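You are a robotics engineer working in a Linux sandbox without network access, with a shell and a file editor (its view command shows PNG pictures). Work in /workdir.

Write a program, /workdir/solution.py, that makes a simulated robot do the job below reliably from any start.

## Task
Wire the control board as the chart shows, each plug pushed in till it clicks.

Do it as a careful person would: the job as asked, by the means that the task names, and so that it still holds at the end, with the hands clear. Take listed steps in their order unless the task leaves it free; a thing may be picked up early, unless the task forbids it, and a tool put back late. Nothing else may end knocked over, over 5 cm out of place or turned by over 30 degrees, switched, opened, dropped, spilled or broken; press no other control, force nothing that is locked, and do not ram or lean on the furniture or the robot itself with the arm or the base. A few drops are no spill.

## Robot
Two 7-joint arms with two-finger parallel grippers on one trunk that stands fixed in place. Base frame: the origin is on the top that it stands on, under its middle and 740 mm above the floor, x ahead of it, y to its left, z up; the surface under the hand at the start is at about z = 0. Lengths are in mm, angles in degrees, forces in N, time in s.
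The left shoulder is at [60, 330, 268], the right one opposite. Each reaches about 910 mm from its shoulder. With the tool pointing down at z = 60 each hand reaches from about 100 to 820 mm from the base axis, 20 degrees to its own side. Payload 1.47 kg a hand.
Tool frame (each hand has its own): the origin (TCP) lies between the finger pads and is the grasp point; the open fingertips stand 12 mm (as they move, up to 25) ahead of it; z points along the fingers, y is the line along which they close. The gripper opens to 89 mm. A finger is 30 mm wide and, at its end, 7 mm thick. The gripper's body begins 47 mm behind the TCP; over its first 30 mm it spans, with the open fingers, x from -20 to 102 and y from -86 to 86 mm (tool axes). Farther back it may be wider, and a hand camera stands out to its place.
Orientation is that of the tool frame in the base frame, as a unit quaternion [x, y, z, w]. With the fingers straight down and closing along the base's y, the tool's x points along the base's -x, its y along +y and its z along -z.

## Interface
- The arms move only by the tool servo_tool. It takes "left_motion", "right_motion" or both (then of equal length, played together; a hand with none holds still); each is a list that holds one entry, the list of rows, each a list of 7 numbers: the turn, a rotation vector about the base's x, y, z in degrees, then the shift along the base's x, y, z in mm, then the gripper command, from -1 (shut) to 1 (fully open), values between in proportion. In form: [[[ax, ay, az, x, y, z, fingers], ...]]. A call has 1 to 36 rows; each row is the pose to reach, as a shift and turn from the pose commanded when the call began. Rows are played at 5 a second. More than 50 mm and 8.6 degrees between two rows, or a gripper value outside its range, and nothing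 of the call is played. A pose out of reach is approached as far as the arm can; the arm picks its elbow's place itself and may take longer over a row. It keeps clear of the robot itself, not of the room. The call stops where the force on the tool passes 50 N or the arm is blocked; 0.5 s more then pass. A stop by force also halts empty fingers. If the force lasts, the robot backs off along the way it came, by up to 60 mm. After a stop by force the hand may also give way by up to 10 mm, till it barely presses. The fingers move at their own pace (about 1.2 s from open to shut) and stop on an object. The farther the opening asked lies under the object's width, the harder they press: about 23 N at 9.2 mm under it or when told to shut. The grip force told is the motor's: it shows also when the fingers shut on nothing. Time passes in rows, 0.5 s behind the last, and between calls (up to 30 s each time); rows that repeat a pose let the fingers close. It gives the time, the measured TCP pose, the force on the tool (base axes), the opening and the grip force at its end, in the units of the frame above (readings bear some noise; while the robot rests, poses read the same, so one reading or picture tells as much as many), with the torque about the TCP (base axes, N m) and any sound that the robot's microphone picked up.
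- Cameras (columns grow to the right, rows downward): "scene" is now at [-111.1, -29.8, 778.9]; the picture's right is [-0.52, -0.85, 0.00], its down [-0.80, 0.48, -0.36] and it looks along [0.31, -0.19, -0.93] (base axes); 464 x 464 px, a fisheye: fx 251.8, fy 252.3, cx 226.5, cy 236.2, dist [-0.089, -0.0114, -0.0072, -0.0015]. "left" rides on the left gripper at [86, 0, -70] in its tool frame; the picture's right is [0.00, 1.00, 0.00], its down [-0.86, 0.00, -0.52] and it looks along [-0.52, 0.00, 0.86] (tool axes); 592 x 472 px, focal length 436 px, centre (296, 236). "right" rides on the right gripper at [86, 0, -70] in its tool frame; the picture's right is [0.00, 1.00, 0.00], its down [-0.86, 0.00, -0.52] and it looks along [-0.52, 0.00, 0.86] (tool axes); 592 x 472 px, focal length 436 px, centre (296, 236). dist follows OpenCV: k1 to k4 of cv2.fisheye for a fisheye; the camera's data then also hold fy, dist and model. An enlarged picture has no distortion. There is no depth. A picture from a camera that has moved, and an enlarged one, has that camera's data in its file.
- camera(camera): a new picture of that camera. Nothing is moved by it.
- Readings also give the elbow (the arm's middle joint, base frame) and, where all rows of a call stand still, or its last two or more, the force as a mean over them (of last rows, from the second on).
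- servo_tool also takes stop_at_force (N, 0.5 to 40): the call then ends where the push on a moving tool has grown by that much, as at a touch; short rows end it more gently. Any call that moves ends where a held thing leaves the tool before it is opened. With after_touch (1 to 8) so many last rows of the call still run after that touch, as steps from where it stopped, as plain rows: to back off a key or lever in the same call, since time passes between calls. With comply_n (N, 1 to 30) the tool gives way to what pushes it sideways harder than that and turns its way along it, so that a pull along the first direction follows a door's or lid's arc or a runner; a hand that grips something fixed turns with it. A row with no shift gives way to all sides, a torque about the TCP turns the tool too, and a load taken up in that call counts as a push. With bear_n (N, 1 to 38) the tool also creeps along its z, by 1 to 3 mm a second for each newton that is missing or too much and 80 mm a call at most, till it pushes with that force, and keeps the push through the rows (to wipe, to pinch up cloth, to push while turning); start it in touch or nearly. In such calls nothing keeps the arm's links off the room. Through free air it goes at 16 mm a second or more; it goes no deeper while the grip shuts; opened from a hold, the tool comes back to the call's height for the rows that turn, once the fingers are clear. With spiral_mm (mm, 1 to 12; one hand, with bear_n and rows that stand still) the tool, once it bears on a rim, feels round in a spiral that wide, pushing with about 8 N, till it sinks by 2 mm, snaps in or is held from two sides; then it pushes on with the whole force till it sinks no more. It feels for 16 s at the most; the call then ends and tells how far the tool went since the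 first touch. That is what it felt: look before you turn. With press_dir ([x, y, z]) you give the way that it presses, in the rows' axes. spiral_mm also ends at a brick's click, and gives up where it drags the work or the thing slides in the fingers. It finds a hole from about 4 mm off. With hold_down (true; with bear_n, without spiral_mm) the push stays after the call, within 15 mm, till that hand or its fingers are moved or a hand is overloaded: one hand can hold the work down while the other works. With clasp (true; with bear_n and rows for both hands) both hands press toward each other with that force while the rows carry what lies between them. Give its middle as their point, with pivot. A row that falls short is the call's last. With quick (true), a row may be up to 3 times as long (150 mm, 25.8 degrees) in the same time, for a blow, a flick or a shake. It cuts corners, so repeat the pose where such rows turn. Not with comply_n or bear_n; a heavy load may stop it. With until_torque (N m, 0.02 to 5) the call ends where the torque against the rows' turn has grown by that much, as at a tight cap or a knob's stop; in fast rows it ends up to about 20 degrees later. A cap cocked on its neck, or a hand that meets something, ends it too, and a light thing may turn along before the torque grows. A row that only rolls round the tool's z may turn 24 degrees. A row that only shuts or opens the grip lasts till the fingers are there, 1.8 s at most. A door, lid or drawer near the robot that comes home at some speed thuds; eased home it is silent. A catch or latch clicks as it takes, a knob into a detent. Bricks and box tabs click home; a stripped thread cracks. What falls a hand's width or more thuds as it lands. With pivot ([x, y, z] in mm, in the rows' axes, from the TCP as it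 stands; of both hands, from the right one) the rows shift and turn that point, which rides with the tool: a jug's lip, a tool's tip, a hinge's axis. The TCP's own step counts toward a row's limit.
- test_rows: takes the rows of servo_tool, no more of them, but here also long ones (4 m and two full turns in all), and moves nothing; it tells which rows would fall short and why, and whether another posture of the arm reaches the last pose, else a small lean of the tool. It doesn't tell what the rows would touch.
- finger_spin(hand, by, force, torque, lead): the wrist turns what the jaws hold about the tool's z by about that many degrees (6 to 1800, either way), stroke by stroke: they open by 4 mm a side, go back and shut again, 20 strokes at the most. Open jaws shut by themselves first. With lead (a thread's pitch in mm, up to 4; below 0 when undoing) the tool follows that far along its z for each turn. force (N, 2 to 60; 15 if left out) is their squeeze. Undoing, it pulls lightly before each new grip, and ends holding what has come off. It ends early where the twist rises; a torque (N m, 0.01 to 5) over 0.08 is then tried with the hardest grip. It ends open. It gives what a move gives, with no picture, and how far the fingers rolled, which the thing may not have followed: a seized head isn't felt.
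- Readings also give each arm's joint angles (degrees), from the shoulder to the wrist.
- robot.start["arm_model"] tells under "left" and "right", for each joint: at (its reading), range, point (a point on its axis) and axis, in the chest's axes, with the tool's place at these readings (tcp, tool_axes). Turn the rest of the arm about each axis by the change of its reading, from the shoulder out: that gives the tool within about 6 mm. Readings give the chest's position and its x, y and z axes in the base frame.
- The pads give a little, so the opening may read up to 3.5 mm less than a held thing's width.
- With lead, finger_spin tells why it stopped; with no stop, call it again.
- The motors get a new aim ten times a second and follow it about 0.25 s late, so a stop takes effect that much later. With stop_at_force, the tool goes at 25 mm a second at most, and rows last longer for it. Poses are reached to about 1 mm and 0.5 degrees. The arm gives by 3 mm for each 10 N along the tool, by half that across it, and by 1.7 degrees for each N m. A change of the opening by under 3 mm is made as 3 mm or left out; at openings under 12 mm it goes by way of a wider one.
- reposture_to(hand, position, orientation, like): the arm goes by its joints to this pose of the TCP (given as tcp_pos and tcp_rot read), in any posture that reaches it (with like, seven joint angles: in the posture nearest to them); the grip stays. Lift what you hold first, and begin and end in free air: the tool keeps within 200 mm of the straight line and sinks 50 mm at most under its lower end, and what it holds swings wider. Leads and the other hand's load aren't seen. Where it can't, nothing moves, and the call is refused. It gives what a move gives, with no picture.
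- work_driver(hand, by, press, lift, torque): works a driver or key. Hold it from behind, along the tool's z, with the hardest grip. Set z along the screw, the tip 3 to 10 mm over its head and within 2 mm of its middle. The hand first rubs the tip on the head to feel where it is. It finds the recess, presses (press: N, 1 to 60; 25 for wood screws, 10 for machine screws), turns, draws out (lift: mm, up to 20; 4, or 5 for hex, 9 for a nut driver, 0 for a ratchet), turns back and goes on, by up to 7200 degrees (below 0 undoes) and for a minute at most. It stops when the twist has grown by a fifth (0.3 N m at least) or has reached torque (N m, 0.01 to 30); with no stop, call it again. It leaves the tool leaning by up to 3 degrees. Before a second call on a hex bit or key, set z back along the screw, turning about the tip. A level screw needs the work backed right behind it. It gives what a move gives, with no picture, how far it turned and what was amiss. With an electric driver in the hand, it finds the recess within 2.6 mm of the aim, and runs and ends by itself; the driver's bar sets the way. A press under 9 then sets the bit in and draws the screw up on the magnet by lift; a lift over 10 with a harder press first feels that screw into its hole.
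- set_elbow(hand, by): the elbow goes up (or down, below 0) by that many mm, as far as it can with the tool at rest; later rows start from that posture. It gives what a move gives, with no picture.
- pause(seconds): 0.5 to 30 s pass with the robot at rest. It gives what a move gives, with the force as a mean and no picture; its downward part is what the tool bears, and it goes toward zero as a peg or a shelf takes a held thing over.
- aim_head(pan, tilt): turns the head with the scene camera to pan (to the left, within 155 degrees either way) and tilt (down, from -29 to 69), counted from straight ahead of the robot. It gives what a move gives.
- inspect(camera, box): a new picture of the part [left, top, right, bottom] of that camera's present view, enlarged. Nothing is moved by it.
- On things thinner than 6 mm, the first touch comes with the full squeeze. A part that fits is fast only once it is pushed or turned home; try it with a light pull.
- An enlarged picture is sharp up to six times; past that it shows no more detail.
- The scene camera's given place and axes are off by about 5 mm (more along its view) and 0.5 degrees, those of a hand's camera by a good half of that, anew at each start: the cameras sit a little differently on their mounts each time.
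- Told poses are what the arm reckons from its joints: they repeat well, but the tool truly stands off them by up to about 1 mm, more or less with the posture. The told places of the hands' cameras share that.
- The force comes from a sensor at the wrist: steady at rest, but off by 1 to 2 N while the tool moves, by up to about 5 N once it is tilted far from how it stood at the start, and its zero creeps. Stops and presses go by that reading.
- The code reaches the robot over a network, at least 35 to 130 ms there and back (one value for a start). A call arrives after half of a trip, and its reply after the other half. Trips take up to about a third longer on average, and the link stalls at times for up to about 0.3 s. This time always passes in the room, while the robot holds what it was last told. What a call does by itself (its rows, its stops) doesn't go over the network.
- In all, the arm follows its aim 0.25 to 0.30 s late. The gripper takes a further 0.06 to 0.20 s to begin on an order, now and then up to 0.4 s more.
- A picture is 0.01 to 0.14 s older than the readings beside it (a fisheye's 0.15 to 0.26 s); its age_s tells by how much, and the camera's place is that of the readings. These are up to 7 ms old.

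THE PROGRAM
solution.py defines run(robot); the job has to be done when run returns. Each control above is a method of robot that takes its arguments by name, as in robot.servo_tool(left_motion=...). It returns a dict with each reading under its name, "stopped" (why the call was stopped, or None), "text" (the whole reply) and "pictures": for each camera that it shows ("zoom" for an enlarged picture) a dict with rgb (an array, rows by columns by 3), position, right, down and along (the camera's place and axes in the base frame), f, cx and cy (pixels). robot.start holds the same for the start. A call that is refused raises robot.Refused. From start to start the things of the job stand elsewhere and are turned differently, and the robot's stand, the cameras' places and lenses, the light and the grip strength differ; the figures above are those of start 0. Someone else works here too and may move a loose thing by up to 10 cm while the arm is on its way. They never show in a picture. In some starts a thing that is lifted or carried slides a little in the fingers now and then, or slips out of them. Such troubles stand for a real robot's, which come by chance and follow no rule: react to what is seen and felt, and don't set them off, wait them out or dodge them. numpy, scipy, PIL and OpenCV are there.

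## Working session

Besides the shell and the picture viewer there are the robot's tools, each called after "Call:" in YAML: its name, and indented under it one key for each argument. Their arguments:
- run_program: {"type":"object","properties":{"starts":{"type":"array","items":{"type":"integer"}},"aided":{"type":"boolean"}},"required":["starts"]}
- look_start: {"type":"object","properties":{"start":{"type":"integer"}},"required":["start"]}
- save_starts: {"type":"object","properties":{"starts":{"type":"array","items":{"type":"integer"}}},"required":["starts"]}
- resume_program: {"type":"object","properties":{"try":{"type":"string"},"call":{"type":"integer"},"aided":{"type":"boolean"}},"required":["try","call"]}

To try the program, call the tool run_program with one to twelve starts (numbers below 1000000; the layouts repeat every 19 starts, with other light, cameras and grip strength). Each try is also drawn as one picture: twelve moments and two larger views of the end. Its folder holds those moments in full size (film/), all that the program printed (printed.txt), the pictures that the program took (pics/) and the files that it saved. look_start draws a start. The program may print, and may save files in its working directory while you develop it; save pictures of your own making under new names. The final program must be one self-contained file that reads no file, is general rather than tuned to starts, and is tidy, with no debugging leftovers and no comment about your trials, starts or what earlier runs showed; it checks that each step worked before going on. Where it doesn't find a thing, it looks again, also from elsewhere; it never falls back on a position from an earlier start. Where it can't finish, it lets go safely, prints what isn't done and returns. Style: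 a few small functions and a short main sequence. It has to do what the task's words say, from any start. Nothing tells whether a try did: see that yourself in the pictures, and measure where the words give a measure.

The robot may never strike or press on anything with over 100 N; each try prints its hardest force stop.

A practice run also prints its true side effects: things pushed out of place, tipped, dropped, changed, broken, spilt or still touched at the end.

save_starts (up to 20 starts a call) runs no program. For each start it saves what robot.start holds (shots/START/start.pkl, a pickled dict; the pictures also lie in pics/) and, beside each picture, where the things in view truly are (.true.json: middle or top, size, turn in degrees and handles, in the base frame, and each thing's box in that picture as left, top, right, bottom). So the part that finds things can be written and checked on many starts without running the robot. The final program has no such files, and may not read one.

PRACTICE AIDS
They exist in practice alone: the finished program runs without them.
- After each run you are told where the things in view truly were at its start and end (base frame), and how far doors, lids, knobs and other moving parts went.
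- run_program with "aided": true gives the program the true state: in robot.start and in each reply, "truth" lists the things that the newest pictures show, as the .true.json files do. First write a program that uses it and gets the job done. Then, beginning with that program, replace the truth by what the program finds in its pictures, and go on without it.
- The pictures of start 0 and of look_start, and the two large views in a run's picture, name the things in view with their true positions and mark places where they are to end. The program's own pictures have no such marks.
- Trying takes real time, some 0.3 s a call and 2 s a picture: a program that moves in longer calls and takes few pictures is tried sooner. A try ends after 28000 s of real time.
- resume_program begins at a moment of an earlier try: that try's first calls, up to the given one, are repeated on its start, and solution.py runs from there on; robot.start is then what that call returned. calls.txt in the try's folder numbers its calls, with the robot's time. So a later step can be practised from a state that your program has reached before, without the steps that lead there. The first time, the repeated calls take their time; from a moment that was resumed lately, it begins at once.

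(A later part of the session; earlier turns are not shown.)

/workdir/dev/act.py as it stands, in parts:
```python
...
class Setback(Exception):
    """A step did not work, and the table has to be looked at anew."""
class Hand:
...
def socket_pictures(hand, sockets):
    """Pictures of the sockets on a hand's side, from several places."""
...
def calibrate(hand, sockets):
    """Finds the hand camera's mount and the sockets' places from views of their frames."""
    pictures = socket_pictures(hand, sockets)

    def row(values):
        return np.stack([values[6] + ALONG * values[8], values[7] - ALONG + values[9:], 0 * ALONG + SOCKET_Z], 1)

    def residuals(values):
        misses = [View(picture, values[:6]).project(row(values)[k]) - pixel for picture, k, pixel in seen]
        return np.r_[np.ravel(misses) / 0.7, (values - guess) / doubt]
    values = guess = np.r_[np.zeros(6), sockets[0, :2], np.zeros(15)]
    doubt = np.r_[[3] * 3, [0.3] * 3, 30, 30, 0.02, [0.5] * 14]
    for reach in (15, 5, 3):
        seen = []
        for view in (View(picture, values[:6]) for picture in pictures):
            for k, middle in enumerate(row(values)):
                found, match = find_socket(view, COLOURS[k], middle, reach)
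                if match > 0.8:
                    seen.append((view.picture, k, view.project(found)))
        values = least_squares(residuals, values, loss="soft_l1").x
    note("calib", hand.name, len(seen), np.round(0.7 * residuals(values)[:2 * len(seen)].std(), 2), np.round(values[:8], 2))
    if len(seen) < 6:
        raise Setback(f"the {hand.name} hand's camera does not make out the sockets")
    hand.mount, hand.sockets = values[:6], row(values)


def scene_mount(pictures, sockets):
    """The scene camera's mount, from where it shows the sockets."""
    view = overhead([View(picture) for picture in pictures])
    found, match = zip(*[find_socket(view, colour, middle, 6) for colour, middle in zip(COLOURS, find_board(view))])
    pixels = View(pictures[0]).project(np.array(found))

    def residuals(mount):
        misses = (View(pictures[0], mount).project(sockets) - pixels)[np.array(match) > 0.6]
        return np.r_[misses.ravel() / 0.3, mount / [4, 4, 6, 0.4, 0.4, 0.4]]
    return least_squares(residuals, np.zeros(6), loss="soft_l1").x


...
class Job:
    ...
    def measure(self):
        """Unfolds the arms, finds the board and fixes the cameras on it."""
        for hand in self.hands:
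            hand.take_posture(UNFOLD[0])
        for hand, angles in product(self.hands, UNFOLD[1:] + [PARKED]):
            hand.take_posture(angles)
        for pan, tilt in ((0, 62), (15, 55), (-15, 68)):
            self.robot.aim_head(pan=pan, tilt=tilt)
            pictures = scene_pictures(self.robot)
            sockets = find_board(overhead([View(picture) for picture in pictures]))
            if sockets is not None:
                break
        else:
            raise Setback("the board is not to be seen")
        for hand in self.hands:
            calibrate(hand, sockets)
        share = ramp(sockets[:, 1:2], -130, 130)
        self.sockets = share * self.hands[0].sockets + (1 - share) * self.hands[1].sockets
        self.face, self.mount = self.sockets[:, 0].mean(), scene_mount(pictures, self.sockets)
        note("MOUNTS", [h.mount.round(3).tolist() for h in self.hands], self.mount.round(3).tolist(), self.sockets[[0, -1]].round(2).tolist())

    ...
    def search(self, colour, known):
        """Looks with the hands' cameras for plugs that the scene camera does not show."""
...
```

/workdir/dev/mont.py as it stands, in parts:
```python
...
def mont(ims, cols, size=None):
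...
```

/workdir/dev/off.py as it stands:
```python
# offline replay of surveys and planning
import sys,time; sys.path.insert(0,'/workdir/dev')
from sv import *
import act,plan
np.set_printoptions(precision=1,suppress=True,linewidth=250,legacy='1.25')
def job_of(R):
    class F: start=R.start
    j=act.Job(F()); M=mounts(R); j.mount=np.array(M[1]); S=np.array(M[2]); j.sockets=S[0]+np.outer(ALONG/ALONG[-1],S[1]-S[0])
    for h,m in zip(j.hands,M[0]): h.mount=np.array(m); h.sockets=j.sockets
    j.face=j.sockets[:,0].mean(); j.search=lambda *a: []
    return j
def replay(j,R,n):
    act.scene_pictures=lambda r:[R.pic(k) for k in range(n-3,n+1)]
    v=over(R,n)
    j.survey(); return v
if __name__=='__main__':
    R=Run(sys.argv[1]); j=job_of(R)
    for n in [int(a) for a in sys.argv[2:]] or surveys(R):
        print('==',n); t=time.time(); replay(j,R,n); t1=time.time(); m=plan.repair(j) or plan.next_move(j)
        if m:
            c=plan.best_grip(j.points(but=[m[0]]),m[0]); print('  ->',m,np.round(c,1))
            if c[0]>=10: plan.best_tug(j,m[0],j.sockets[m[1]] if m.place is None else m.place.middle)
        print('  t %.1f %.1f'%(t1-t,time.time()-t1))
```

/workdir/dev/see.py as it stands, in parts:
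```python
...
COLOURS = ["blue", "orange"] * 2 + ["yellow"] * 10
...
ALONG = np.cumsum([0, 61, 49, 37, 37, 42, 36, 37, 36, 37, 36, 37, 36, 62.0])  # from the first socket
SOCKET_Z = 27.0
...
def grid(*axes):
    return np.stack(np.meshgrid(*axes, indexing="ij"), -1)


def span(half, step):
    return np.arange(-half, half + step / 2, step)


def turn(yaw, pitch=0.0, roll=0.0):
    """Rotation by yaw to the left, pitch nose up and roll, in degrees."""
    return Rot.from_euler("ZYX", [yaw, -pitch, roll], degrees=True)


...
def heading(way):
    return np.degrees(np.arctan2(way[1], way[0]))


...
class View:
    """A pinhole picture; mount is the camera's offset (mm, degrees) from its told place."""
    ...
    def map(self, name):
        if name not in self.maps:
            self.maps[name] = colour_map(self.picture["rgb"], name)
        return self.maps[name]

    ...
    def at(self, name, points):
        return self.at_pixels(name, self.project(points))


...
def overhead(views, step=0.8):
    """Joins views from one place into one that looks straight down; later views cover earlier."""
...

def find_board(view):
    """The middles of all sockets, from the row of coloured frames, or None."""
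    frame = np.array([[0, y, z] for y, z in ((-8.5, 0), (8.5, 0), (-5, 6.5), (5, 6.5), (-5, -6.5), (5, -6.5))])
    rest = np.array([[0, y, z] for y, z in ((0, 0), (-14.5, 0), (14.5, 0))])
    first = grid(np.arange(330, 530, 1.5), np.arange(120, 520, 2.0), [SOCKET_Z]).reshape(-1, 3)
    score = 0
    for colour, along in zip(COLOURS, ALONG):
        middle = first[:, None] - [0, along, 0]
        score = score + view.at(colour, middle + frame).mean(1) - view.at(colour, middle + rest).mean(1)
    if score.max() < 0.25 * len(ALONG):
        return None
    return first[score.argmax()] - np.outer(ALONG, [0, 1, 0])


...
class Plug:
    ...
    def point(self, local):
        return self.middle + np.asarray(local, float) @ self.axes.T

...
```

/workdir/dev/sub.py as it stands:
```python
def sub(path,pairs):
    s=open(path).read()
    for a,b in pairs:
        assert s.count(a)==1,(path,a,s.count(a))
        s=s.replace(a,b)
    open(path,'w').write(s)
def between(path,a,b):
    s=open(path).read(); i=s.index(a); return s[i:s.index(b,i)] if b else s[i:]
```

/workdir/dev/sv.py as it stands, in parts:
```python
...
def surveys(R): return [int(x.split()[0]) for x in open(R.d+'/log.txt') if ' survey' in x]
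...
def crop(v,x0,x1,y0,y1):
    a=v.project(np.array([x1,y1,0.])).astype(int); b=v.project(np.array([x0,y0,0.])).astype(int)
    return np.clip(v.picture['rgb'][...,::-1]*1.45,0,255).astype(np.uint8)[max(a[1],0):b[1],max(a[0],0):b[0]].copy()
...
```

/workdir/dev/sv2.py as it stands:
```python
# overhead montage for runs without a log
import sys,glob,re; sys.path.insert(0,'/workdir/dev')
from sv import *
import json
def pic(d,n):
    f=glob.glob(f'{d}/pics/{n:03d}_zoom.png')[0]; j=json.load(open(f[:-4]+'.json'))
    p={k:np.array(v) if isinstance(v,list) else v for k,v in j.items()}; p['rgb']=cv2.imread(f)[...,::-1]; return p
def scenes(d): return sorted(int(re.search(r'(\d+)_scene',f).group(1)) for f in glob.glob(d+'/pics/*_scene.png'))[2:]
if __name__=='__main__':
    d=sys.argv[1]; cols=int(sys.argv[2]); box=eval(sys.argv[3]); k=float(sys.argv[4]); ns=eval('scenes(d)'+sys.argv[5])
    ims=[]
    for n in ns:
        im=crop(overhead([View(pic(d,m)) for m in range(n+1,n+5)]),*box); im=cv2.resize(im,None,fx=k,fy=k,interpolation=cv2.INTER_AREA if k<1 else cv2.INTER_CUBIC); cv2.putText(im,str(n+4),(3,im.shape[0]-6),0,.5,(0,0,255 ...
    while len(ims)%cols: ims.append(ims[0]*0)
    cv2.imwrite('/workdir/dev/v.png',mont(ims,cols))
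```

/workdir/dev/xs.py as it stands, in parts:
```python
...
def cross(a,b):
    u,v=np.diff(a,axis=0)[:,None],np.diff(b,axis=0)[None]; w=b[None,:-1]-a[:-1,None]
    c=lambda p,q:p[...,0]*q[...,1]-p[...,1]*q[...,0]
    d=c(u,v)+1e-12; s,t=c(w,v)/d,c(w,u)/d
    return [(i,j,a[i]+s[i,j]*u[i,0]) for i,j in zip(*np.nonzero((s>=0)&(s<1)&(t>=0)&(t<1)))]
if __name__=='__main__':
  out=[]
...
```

View /workdir/dev/v.png

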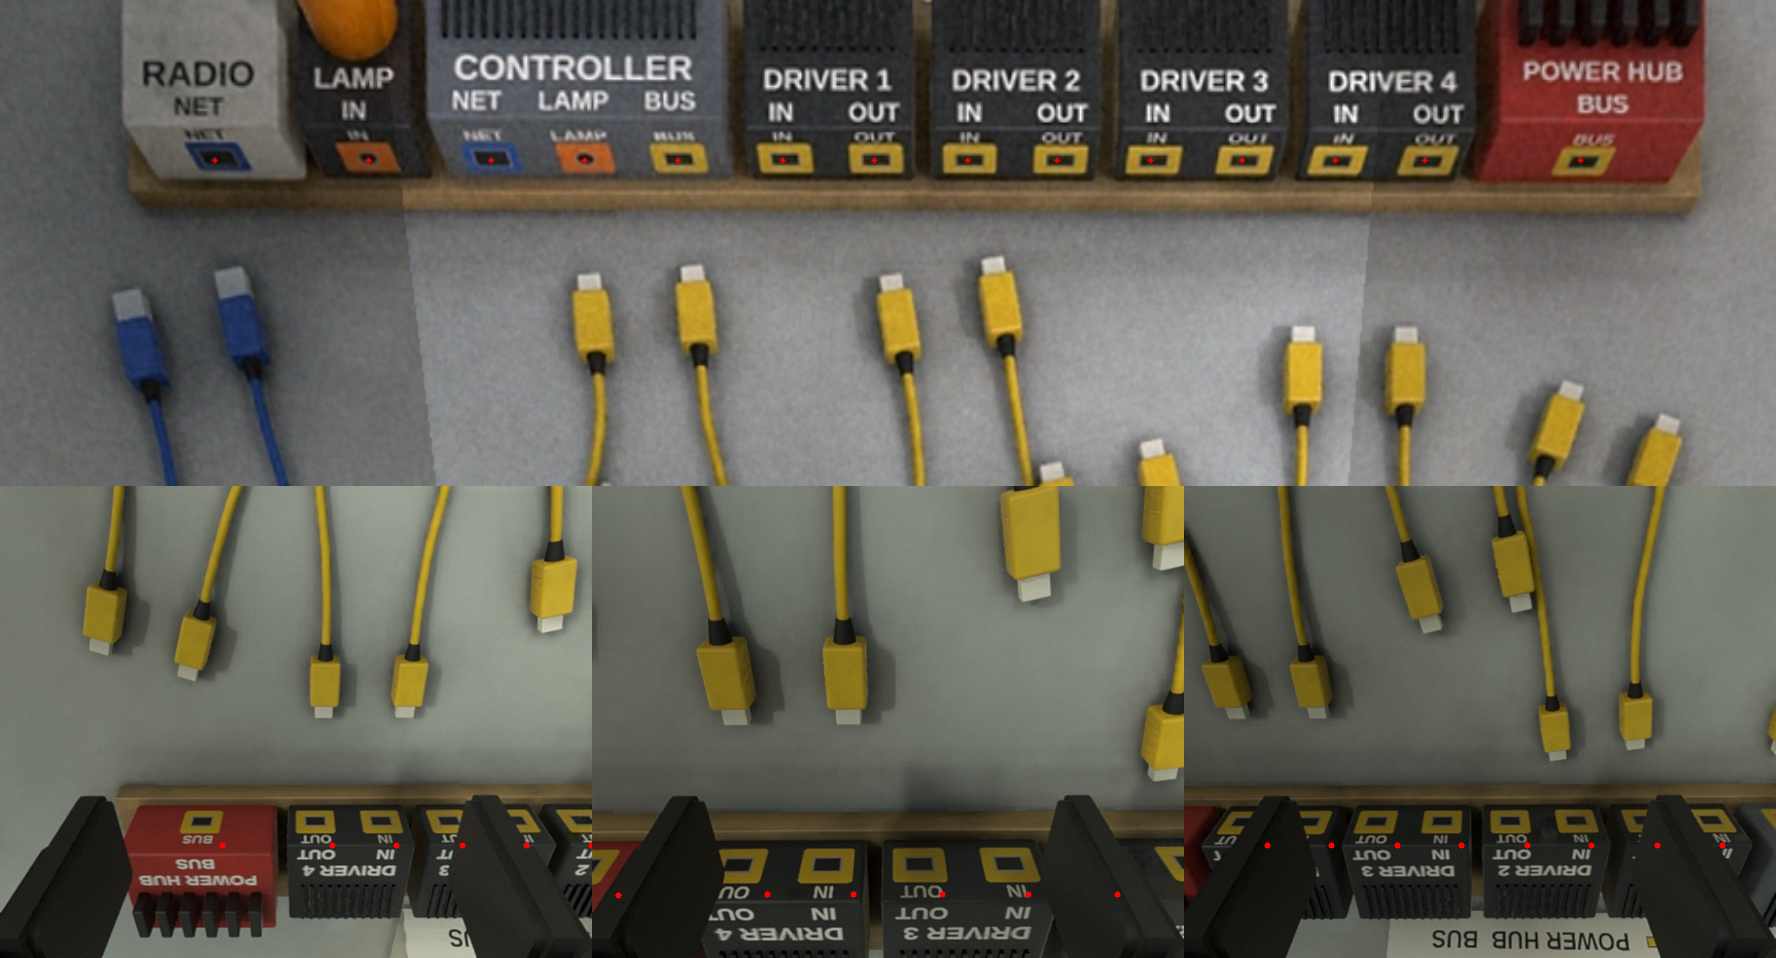

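```bash
cd /workdir && cat > /tmp/e.py <<'E'
import sys; sys.path.insert(0,'/workdir/dev')
from sub import *
sub('dev/see.py',[
('''def find_board(view):
    """The middles of all sockets, from the row of coloured frames, or None."""''',
'''def find_board(views, near=(430, 320), reach=(100, 200)):
    """The middles of all sockets, from the row of coloured frames whose first is within reach of a place; or None."""'''),
('''    first = grid(np.arange(330, 530, 1.5), np.arange(120, 520, 2.0), [SOCKET_Z]).reshape(-1, 3)
    score = 0
    for colour, along in zip(COLOURS, ALONG):
''','''    first = grid(near[0] + span(reach[0], 1.5), near[1] + span(reach[1], 2.0), [SOCKET_Z]).reshape(-1, 3)
    score = 0
    for view, (colour, along) in product(views, zip(COLOURS, ALONG)):
'''),
])
sub('dev/act.py',[
('''    """Finds the hand camera's mount and the sockets' places from views of their frames."""
    pictures = socket_pictures(hand, sockets)
''','''    """Finds the hand camera's mount and the sockets' places from views of their frames; whether it could."""
    pictures = socket_pictures(hand, sockets)
    sockets = find_board([View(picture) for picture in pictures], sockets[0], (48, 34))
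    if sockets is None:
        return False
'''),
('''    for reach in (15, 5, 3):''','''    for reach in (10, 5, 3):'''),
('''    if len(seen) < 6:
        raise Setback(f"the {hand.name} hand's camera does not make out the sockets")
    hand.mount, hand.sockets = values[:6], row(values)
''','''    hand.mount, hand.sockets = values[:6], row(values)
    return len(seen) >= 6
'''),
('''zip(COLOURS, find_board(view))])''','''zip(COLOURS, find_board([view]))])'''),
('''            sockets = find_board(overhead([View(picture) for picture in pictures]))
            if sockets is not None:
                break
        else:
            raise Setback("the board is not to be seen")
        for hand in self.hands:
            calibrate(hand, sockets)
''','''            sockets = find_board([overhead([View(picture) for picture in pictures])])
            if sockets is not None and all(calibrate(hand, sockets) for hand in self.hands):
                break
        else:
            raise Setback("the board's sockets are not to be seen")
'''),
])
E
python3 /tmp/e.py; cat > dev/t12.py <<'E'
# calibration offline on the pictures of earlier runs, also with a first guess that is far off
import sys,glob,json,time; sys.path.insert(0,'/workdir/dev')
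from sv2 import *
import act
np.set_printoptions(precision=1,suppress=True,linewidth=250,legacy='1.25')
def hp(f):
    p={k:np.array(x) if isinstance(x,list) else x for k,x in json.load(open(f[:-4]+'.json')).items()}; p['rgb']=cv2.imread(f)[...,::-1]; return p
rng=np.random.default_rng(0)
for d in sorted(glob.glob(sys.argv[1])):
    z=sorted(int(re.search(r'(\d+)_zoom',f).group(1)) for f in glob.glob(d+'/pics/*_zoom.png'))[:4]
    S=find_board([overhead([View(pic(d,m)) for m in z])]); row=[]
    for name in ('left','right'):
        P=[hp(f) for f in sorted(glob.glob(f'{d}/pics/0[0-9][0-9]_{name}.png'))[1:6]]
        act.socket_pictures=lambda *a:P
        class H: pass
        h=H(); h.name=name; said=[]; act.note=lambda *a:said.append(a)
        ok=act.calibrate(h,S); true=h.sockets[0].copy()
        off=find_board([View(p) for p in P],true+[*rng.choice([-1,1],2)*[38,28],0],(48,34))
        row+=[name,ok,said[0][2:4],(S[0]-true)[:2],(off[0]-true)[:2]]
    print(d[5:],*row,flush=True)
E
OMP_NUM_THREADS=1 python3 dev/t12.py "runs/030_*" & OMP_NUM_THREADS=1 python3 dev/t12.py "runs/02[12]_*" > /tmp/o2; wait; cat /tmp/o2
```

```text
030_start106 left True (19, 0.2) [ 9.7 11.9] [2. 0.] right True (20, 0.15) [ 8.7 10. ] [0.5 4. ]
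030_start70 left True (18, 0.15) [-3.   0.6] [2.5 2. ] right True (14, 0.16) [-3.2  1. ] [2.5 2. ]
030_start71 left True (17, 0.22) [-5.6  5.7] [ 5.5 -4. ] right True (18, 0.22) [-4.9  3.8] [3.5 2. ]
030_start74 left True (20, 0.14) [ 8.4 -1.8] [5. 2.] right True (18, 0.19) [ 7.9 -2.5] [3.5 2. ]
030_start76 left True (17, 0.18) [-1.9  9. ] [-2.5  0. ] right True (19, 0.18) [-1.5  7.3] [ 2. -2.]
030_start77 left True (21, 0.15) [17.7 10.8] [1. 2.] right True (21, 0.19) [18.1  8.9] [ 0.5 -2. ]
030_start78 left True (22, 0.2) [ 5.4 -1.4] [-0.5  0. ] right True (16, 0.26) [ 4.6 -1.9] [3.5 0. ]
030_start80 left True (19, 0.17) [-7.5 -5.3] [-4.  0.] right True (15, 0.15) [-8.5 -4.6] [2. 2.]
030_start82 left True (16, 0.23) [-0.4  7.3] [2.5 0. ] right True (19, 0.14) [-2.2  7. ] [-0.5  4. ]
030_start84 left True (17, 0.16) [8.2 3. ] [-2.  0.] right True (21, 0.27) [6.5 4.6] [-3.5  0. ]
030_start86 left True (16, 0.19) [-2.1  1.5] [-2.  2.] right True (18, 0.18) [-3.1 -0.8] [1. 0.]
030_start87 left True (17, 0.17) [ 0.1 -2.8] [-6.5  0. ] right True (20, 0.24) [-1.5 -1.4] [2. 0.]
021_start43 left True (17, 0.22) [8.4 0.3] [-2.5  0. ] right True (18, 0.17) [ 4.7 -3.8] [5. 0.]
021_start48 left True (17, 0.22) [2.  3.9] [-3.5  2. ] right True (19, 0.21) [1.9 1.8] [5.5 2. ]
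021_start49 left True (19, 0.26) [  3.4 -10.9] [4. 4.] right True (20, 0.17) [  3.3 -11. ] [-1.  0.]
021_start50 left True (20, 0.21) [12.9  5.7] [-2.5 -2. ] right True (21, 0.15) [12.5  6.1] [-1.  2.]
021_start51 left True (18, 0.33) [-5.1  2.3] [-2.5  0. ] right True (17, 0.15) [-7.9  2.7] [-2.5  2. ]
021_start52 left True (17, 0.17) [ 0.6 -4.1] [2.5 0. ] right True (21, 0.22) [ 1.4 -4.4] [-2.5  2. ]
021_start53 left True (17, 0.26) [-10.5  -4.9] [ 1. -4.] right True (16, 0.15) [-8.5 -3.2] [2. 2.]
021_start54 left True (16, 0.15) [ 0.6 -0.5] [2. 2.] right True (19, 0.14) [ 0.8 -3.6] [2. 4.]
021_start55 left True (19, 0.22) [-1.2 -3.8] [4. 2.] right True (16, 0.13) [-2.  -4.5] [-2. -2.]
021_start56 left True (17, 0.25) [-4.9  6.6] [-2.  0.] right True (20, 0.21) [-1.3  6.6] [4. 2.]
022_start57 left True (16, 0.19) [-10.8   7.1] [-5.  2.] right True (18, 0.18) [-9.3  4.9] [-2.  2.]
022_start58 left True (16, 0.16) [-15.6  -0.9] [1. 0.] right True (17, 0.16) [-14.9   0.3] [ 2. -4.]
022_start59 left True (23, 0.07) [ 1.2 -5.5] [-5.  0.] right True (16, 0.2) [ 1.8 -6.7] [ 0.5 -4. ]
022_start60 left True (16, 0.22) [-10.6   4.8] [1. 2.] right True (18, 0.17) [-14.8   3.9] [-2.5 -2. ]
022_start61 left True (19, 0.23) [-0.7 -5. ] [-0.5  0. ] right True (17, 0.17) [ 1.1 -7.8] [ 2. -4.]
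022_start62 left True (17, 0.17) [-4.   2.6] [-4.  2.] right True (18, 0.12) [-3.9  2.3] [-2.5 -4. ]
022_start63 left True (17, 0.25) [-7.3  3.5] [-4.  4.] right True (18, 0.14) [-7.7  3. ] [ 2. -2.]
022_start64 left True (20, 0.12) [-5.9 -6. ] [-2.5  0. ] right True (15, 0.21) [-6.4 -6.1] [-2.  0.]
022_start65 left True (17, 0.18) [4.4 5. ] [-0.5 -2. ] right True (20, 0.08) [5.3 3.7] [-1.  2.]
022_start66 left True (17, 0.08) [3.4 9.7] [2.5 0. ] right True (21, 0.25) [ 3.7 10.3] [0.5 0. ]
022_start67 left True (18, 0.31) [5.3 0.4] [-5.5  0. ] right True (22, 0.11) [ 4.6 -0.1] [-0.5 -2. ]
022_start68 left True (18, 0.15) [6.4 0. ] [2. 0.] right True (21, 0.3) [ 6.2 -0.6] [ 2. -2.]
```

```bash
cd /workdir && grep "JOB\|SETB\| tug \|pop" runs/030_start86/log.txt | sed 's/, 6.0,/,/g; s/, -\?0.0, -\?0.0\]\/[0-9.]*/]/g; s/array//g' | awk '$1>200 && $1<940' | cut -c1-150; python3 dev/sv.py runs/030_start86 7 "(170,470,-330,-70)" 0.8 $(grep " survey" runs/030_start86/log.txt | awk '$1>200{print $1}' | head -28)
```

```text
 220 JOB yellow[347.5, 79.3, -4.1] -> 4 yellow[350.0, 113.2, 0.0] cost 0.0 back 7
 245 JOB yellow[345.4, 38.7, -14.2] -> 5 yellow[350.0, 73.2, 0.0] cost 0.0 back 7
 270 JOB yellow[405.2, 4.6, -8.9] -> 6 yellow[370.0, 21.2, 0.0] cost 0.0 back 7
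 295 JOB yellow[397.5, -256.9, -5.9] -> 13 yellow[370.0, -334.8, 0.0] cost 0.0 back 7
 320 JOB yellow[301.4, -181.8, 22.4] -> 8 yellow[370.0, -202.8, 0.0] cost 0.0 back 7
 345 JOB yellow[352.0, -258.0, -13.3] -> 11 yellow[370.0, -250.8, 0.0] cost 3.1 back 7
 371 JOB yellow[403.7, -221.8, 13.3] -> 12 yellow[390.0, -294.8, 0.0] cost 21.2 back 7
 371   tug (6.4, Tug(grip=([ 330. , -233.5,    2. ]), yaw=-1.7842815444131748, shift=([-42.1, -68. ,   0. ]), twist=-10.0, aloft=True))
 391 JOB yellow[356.4, -139.3, -11.4] -> 10 None cost 0.0 back 7
 423 JOB yellow[393.7, -83.5, 33.8] -> 7 None cost 0.0 back 7
 466 JOB yellow[368.1, -205.9, 2.0] -> 8 None cost 0.0 back 7
 499 JOB yellow[410.8, -249.7, -38.4] -> 11 None cost 0.0 back 7
 532 JOB yellow[352.2, -304.4, -60.1] -> 12 None cost 28.5 back 7
 532   tug (8.0, Tug(grip=([ 340.9, -224. ,    2. ]), yaw=-103.08104700084665, shift=([-53.6,  12.4,   0. ]), twist=0, aloft=False))
 551 JOB yellow[284.1, -278.7, -79.9] -> 12 None cost 30.0 back 7
 551   tug (9.2, Tug(grip=([ 298.4, -203.3,    2. ]), yaw=-113.74706164977871, shift=([-50.3,  22.1,   0. ]), twist=0, aloft=False))
 561 SETBACK a cable drew tight
 571 JOB yellow[208.3, -256.3, -128.6] -> 12 None cost 77.7 back 7
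 571   tug (25.5, Tug(grip=([ 292.9, -172.3,    2. ]), yaw=-153.55778016195944, shift=([-49. ,  98.5,   0. ]), twist=0, aloft=False))
 574 SETBACK the fingers met something
 583 JOB yellow[210.3, -253.6, -128.9] -> 12 None cost 73.4 back 7
 583   tug (17.6, Tug(grip=([ 263.6, -161.2,    2. ]), yaw=-117.4715606195257, shift=([ 71. , -36.9,   0. ]), twist=0, aloft=False))
 589 SETBACK the fingers did not shut on it
 599 JOB yellow[210.2, -253.1, -127.9] -> 12 None cost 72.6 back 7
 599   tug (25.4, Tug(grip=([ 255.7, -178.6,    2. ]), yaw=-108.04240961038646, shift=([ 52.3, -17. ,   0. ]), twist=0, aloft=False))
 619 JOB yellow[242.1, -238.9, -153.9] -> 12 None cost 12.0 back 7
 619   tug (23.5, Tug(grip=([ 279.5, -221.5,    3.4]), yaw=-156.99123695595515, shift=([ 43.9, -33.1,   0. ]), twist=50.0, aloft=True))
 655 JOB yellow[425.6, -241.5, 165.2] -> 13 None cost 42.0 back 7
 655   tug (43.3, Tug(grip=([ 424. , -247. ,    3.7]), yaw=-10.744761800040301, shift=([-71.8, -83.3,   0. ]), twist=0, aloft=False))
 658 SETBACK the fingers met something
 667 JOB yellow[435.0, -237.9, 27.0, -2.1] -> 12 None cost 0.0 back 7
 700 JOB yellow[430.4, -230.3, -9.9] -> 13 None cost 30.0 back 7
 700   tug (28.8, Tug(grip=([ 392.9, -227.4,    3.4]), yaw=3.4979417373874875, shift=([-66.7, -44.2,   0. ]), twist=0, aloft=True))
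 703 SETBACK the fingers met something
 712 JOB yellow[433.1, -237.5, 27.0, -2.1] -> 12 None cost 0.0 back 7
 747 JOB yellow[430.8, -230.9, -10.4] -> 13 None cost 30.0 back 7
 747   tug (33.8, Tug(grip=([ 323.1, -220.1,    2. ]), yaw=-29.69681252895866, shift=([-27.2, -47.8,   0. ]), twist=0, aloft=False))
 753 SETBACK the fingers did not shut on it
 763 JOB yellow[429.8, -217.6, 4.2] -> 13 None cost 30.0 back 7
 763   tug (62.8, Tug(grip=([ 370.9, -225.1,    2. ]), yaw=9.583491701796989, shift=([-78.9, -13.3,   0. ]), twist=0, aloft=False))
 783 JOB yellow[435.7, -238.1, 27.0, -0.2] -> 12 None cost 0.0 back 7
 817 JOB yellow[388.8, -194.7, 40.9] -> 13 None cost 25.0 back 7
 817   tug (9.0, Tug(grip=([ 342.2, -237.3,    2. ]), yaw=26.065449752168433, shift=([  -7.5, -109.7,    0. ]), twist=0, aloft=False))
 823 SETBACK the fingers did not shut on it
 833 JOB yellow[392.2, -200.0, 31.2] -> 13 None cost 25.0 back 7
 833   tug (18.2, Tug(grip=([ 325.1, -236.3,    2. ]), yaw=-17.284945220859345, shift=([-23.8, -76.4,   0. ]), twist=0, aloft=False))
 839 SETBACK the fingers did not shut on it
 849 JOB yellow[389.2, -200.0, 35.8] -> 13 None cost 25.0 back 7
 849   tug (20.5, Tug(grip=([ 338.3, -236.4,    2. ]), yaw=18.40967793562426, shift=([ -22.1, -107.8,    0. ]), twist=0, aloft=False))
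 855 SETBACK the fingers did not shut on it
 865 JOB yellow[388.8, -203.8, 34.6] -> 13 None cost 21.1 back 15
 865   tug (21.8, Tug(grip=([ 325. , -237.8,    2. ]), yaw=-17.540364930363147, shift=([ -33.2, -104.9,    0. ]), twist=0, aloft=False))
 871 SETBACK the fingers did not shut on it
 881 JOB yellow[386.9, -204.5, 35.7] -> 13 None cost 16.9 back 15
 881   tug (18.4, Tug(grip=([ 342.5, -236.5,    2. ]), yaw=22.7592135237357, shift=([-10.1, -79.4,   0. ]), twist=0, aloft=False))
 923 JOB yellow[386.4, -26.9, -0.7] -> 9 None cost 0.0 back 7
```

View /workdir/dev/v.png

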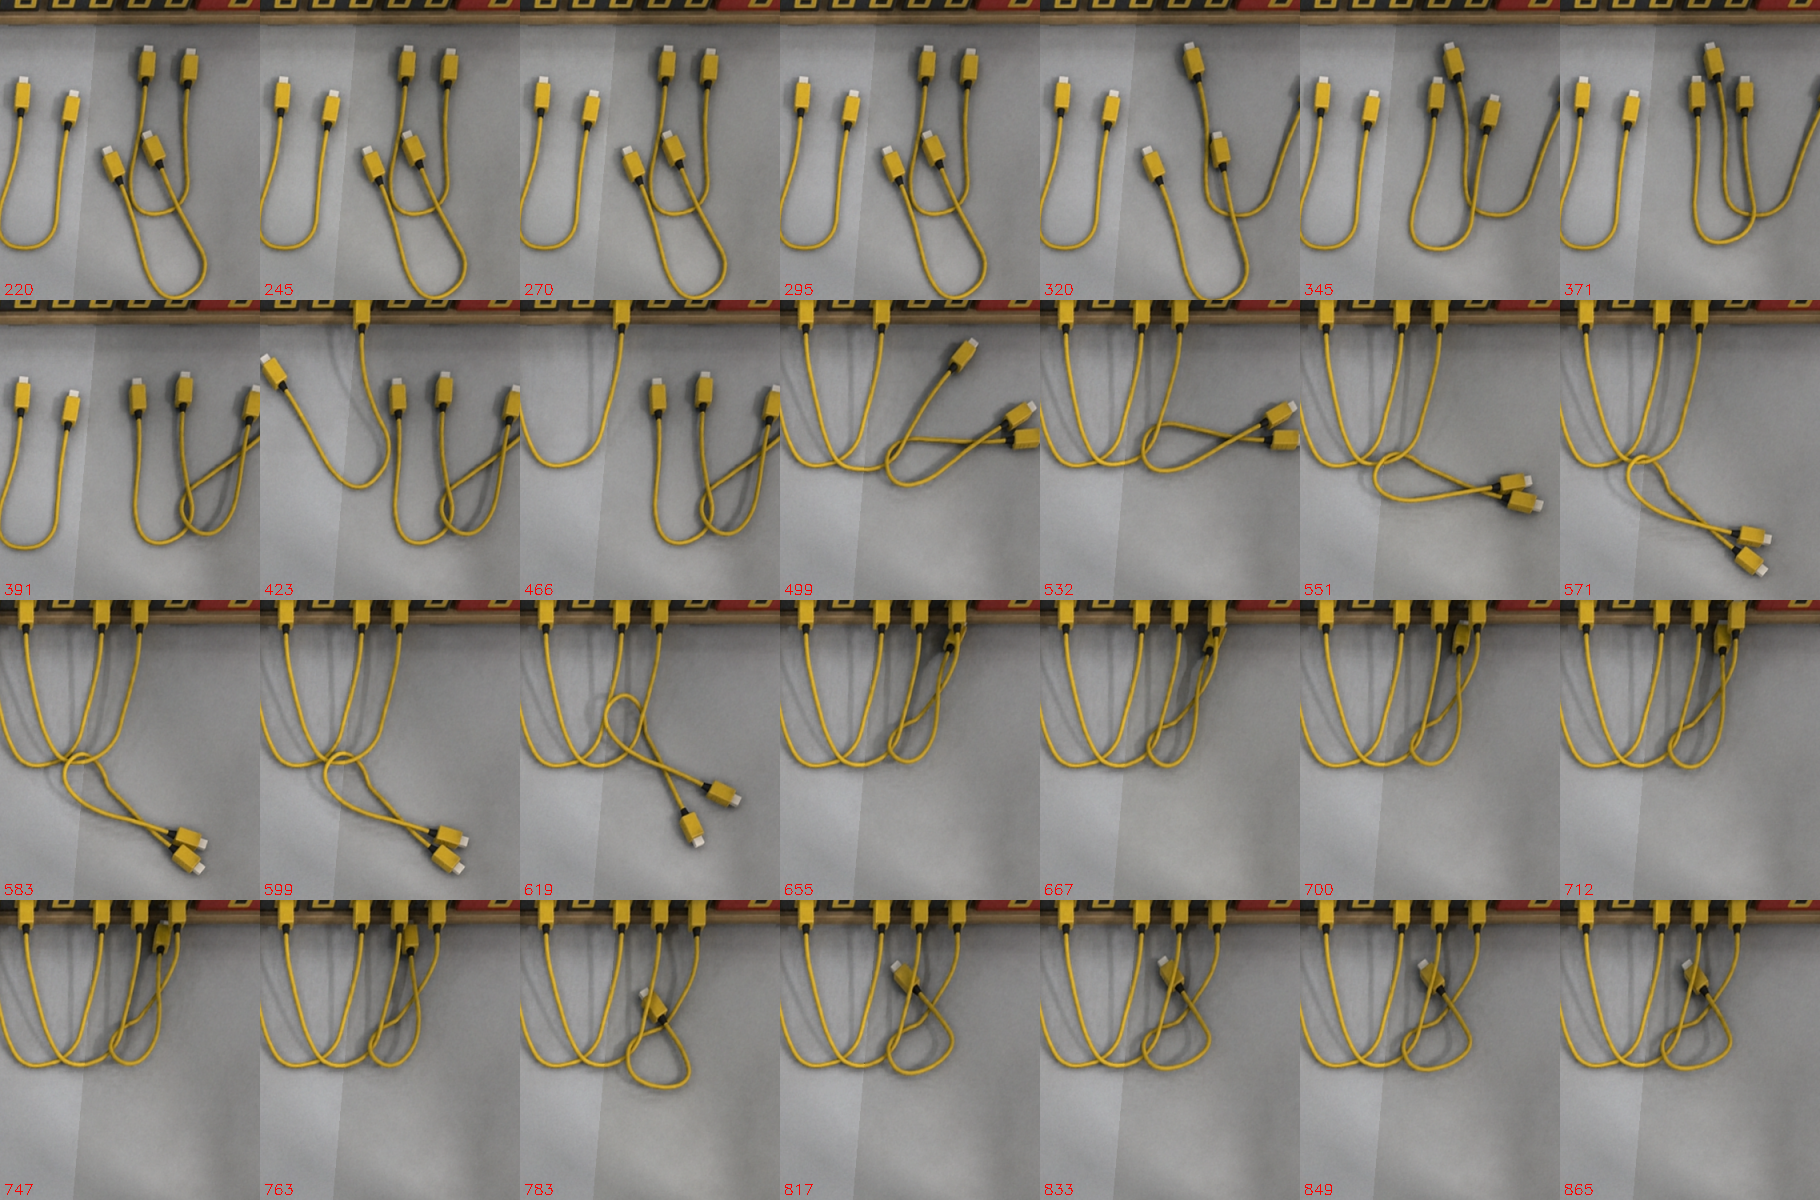

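```bash
cd /workdir && cat > dev/t13.py <<'E'
# first surveys of all runs (with or without a log), cached with their overhead views
import sys,glob,pickle,os; sys.path.insert(0,'/workdir/dev')
from off import *
plan.note=act.note=lambda *a:0
from multiprocessing import Pool
def one(d):
    f='/tmp/fs_'+os.path.basename(d)+'.pkl'
    if os.path.exists(f) or not os.path.exists(d+'/log.txt') or 'MOUNTS' not in open(d+'/log.txt').read(): return
    R=Run(d); j=job_of(R); v=replay(j,R,surveys(R)[0]); v.picture['rgb']=v.picture['rgb'].astype(np.float16)
    pickle.dump((j.sockets,j.plugs,v.picture),open(f,'wb'))
if __name__=='__main__':
    Pool(2).map(one,sorted(glob.glob('runs/02[013]_start*')+glob.glob('runs/03*')),1)
E
OMP_NUM_THREADS=1 python3 dev/t13.py; cat > dev/t14.py <<'E'
import sys,glob,pickle; sys.path.insert(0,'/workdir/dev')
from sv import *
from xs import cross
def line(p): return np.r_[[p.point([20,0,0])],p.course,[p.mate.point([20,0,0])]]
def dip(v,L,i,P):
    u=L[min(i+2,len(L)-1)]-L[max(i-1,0)]; R=turn(heading(u))
    pts=np.r_[P,3]+R.apply(grid(span(2,.5),span(9,.5),[0]).reshape(-1,3)[:,[1,0,2]]).reshape(9,-1,3)
    return pts
ims=[]
for f in sorted(glob.glob('/tmp/fs_*.pkl'),key=lambda f:int(f[:-4].split('start')[1])%19):
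    S,plugs,pic=pickle.load(open(f,'rb')); pic['rgb']=pic['rgb'].astype(np.float32); v=View(pic); s=int(f[:-4].split('start')[1])
    L=sorted([p for i,p in enumerate(plugs) if p.mate in plugs[i:]],key=lambda p:-p.middle[1]-p.mate.middle[1])
    for a in range(len(L)):
        for b in range(a+1,len(L)):
            A,B=line(L[a]),line(L[b])
            for i,k,P in cross(A[:,:2],B[:,:2]):
                d=[]
                for p,l,n in((L[a],A,i),(L[b],B,k)):
                    x=v.at(p.colour+'ness',dip(v,l,n,P)); d.append(x.min(1).max()/np.median(v.at(p.colour+'ness',p.course)))
                im=cv2.resize(crop(v,P[0]-16,P[0]+16,P[1]-16,P[1]+16),(150,150),interpolation=cv2.INTER_CUBIC)
                l,n=(A,i) if d[0]>d[1] else (B,k); u=l[n+1]-l[n]; u=u/np.linalg.norm(u[:2])
                for sg in(-1,1): cv2.circle(im,(int(75-sg*u[1]*55),int(75-sg*u[0]*55)),3,(0,0,255),-1)
                cv2.putText(im,f'L{s%19} {s} {a}{b} {"ab"[int(d[1]>d[0])]}',(2,12),0,.45,(255,255,255),1); cv2.putText(im,'%.2f %.2f'%tuple(d),(2,146),0,.45,(255,255,255),1); ims.append(im)
while len(ims)%13: ims.append(ims[0]*0)
cv2.imwrite('dev/v.png',mont(ims,13))
E
python3 dev/t14.py
```

```text
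(no output)
```

View /workdir/dev/v.png

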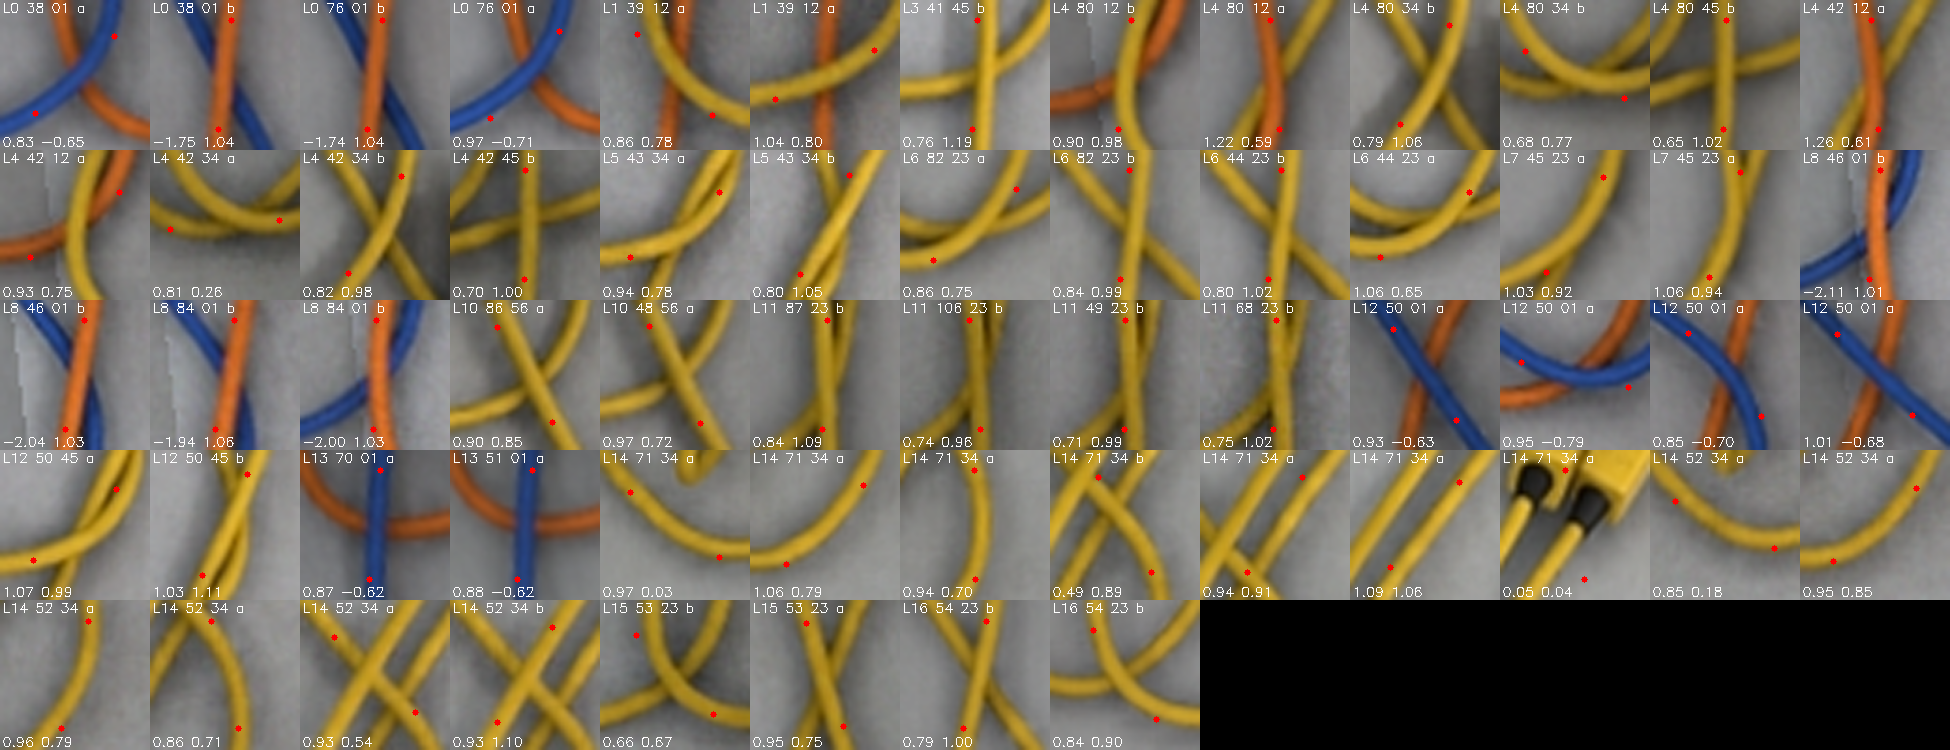

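```bash
cd /workdir && grep "JOB\|SETB\| tug \|pop" runs/030_start82/log.txt | sed 's/, 6.0,/,/g; s/, -\?0.0, -\?0.0\]\/[0-9.]*/]/g; s/array//g; s/yellow//g; s/Tug(grip=//; s/yaw=[-0-9.]*, //' | awk '$1>130 && $1<1000' | cut -c1-120; python3 dev/sv.py runs/030_start82 7 "(130,420,-130,200)" 0.64 $(grep " survey" runs/030_start82/log.txt | awk '$1>130{print $1}' | head -28)
```

```text
 145 JOB orange[298.0, 151.4, -15.3] -> 1 orange[280.1, 203.7, 0.0] cost 0.0 back 7
 170 JOB orange[284.8, 113.1, -18.9] -> 3 orange[280.1, 163.7, 0.0] cost 0.0 back 7
 195 JOB [285.7, 49.0, 35.1] -> 4 [320.1, 111.7, 0.0] cost 0.0 back 7
 220 JOB [331.9, -15.4, -25.2] -> 5 [320.1, 71.7, 0.0] cost 2.4 back 7
 246 JOB [321.5, -56.8, -29.5] -> 9 [320.1, -20.3, 0.0] cost 0.0 back 7
 271 JOB [322.9, 70.8, 18.7] -> 6 [300.1, 19.7, 0.0] cost 0.0 back 7
 296 JOB [335.6, 12.3, -3.1] -> 5 [320.1, 79.7, 0.0] cost 30.0 back 7
 296   tug (9.4, ([264.7,  88.4,   2. ]), shift=([ 21.3, 107.9,   0. ]), twist=-20.0, aloft=True))
 315 JOB orange[283.1, 205.7, 4.8] -> 1 orange[300.1, 211.7, 0.0] cost 0.0 back 7
 340 JOB orange[286.5, 160.5, -3.6] -> 3 orange[320.1, 155.7, 0.0] cost 3.8 back 7
 366 JOB [344.2, 195.7, 18.1] -> 4 [340.1, 103.7, 0.0] cost 9.1 back 7
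 391 JOB [302.9, 58.9, 10.9] -> 6 [280.1, 19.7, 0.0] cost 30.0 back 7
 391   tug (5.6, ([223.3,  49. ,   2. ]), shift=([-1.5, 30. ,  0. ]), twist=0, aloft=False))
 410 JOB [301.6, 92.0, 13.6] -> 6 [320.1, 19.7, 0.0] cost 24.4 back 7
 410   tug (6.1, ([181.6,  71.7,   2. ]), shift=([-51.1, -61.5,   0. ]), twist=0, aloft=False))
 429 JOB [319.2, 98.1, -1.5] -> 4 [320.1, 111.7, 0.0] cost 0.0 back 7
 454 JOB [249.2, -8.3, 17.6] -> 9 [320.1, -20.3, 0.0] cost 0.0 back 7
 479 JOB [237.8, 65.9, 32.7] -> 6 [320.1, 11.7, 0.0] cost 5.0 back 7
 488 SETBACK the fingers met something
 497 JOB [310.1, 44.9, -7.2] -> 5 [320.1, 71.7, 0.0] cost 0.0 back 7
 522 JOB [295.7, -151.3, -9.8] -> 10 None cost 0.0 back 7
 555 JOB [347.7, -91.1, 30.6] -> 7 None cost 0.0 back 7
 588 JOB [320.6, -207.4, -5.3] -> 8 None cost 0.0 back 7
 622 JOB [320.9, -235.4, -55.2] -> 11 None cost 0.0 back 7
 655 JOB [332.7, -294.6, 10.6] -> 12 None cost 0.0 back 7
 688 JOB [349.0, -332.3, -32.4] -> 13 None cost 0.0 back 7
 722 JOB [315.6, -20.4, 13.6] -> 9 None cost 0.0 back 7
 757 JOB [236.8, 59.8, 90.6] -> 6 None cost 10.5 back 7
 757   tug (8.2, ([238.6,  16. ,   2.8]), shift=([ 16.6, -25. ,   0. ]), twist=0, aloft=False))
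 776 JOB [251.3, 33.9, 94.4] -> 6 None cost 5.0 back 7
 785 SETBACK the fingers met something
 794 JOB [251.1, 33.3, 92.1] -> 6 None cost 10.5 back 7
 794   tug (7.8, ([253.2,  -8.3,   3.5]), shift=([ 48.2, -26.5,   0. ]), twist=0, aloft=False))
 814 JOB [308.1, 4.4, 72.3] -> 6 None cost 5.0 back 7
 873 JOB [389.9, 57.3, 117.0] -> 5 None cost 34.2 back 7
 873   tug (10.1, ([349.4,  50.7,   2. ]), shift=([-52.6,  16.2,   0. ]), twist=-50.0, aloft=True))
 892 JOB [357.1, 60.5, 49.0] -> 5 None cost 0.0 back 7
 925 JOB [372.6, 100.9, 19.4] -> 4 None cost 0.0 back 7
 958 JOB orange[319.7, 156.0, -0.9] -> 3 None cost 0.0 back 7
 991 JOB orange[321.8, 211.3, 49.2] -> 1 None cost 0.0 back 7
```

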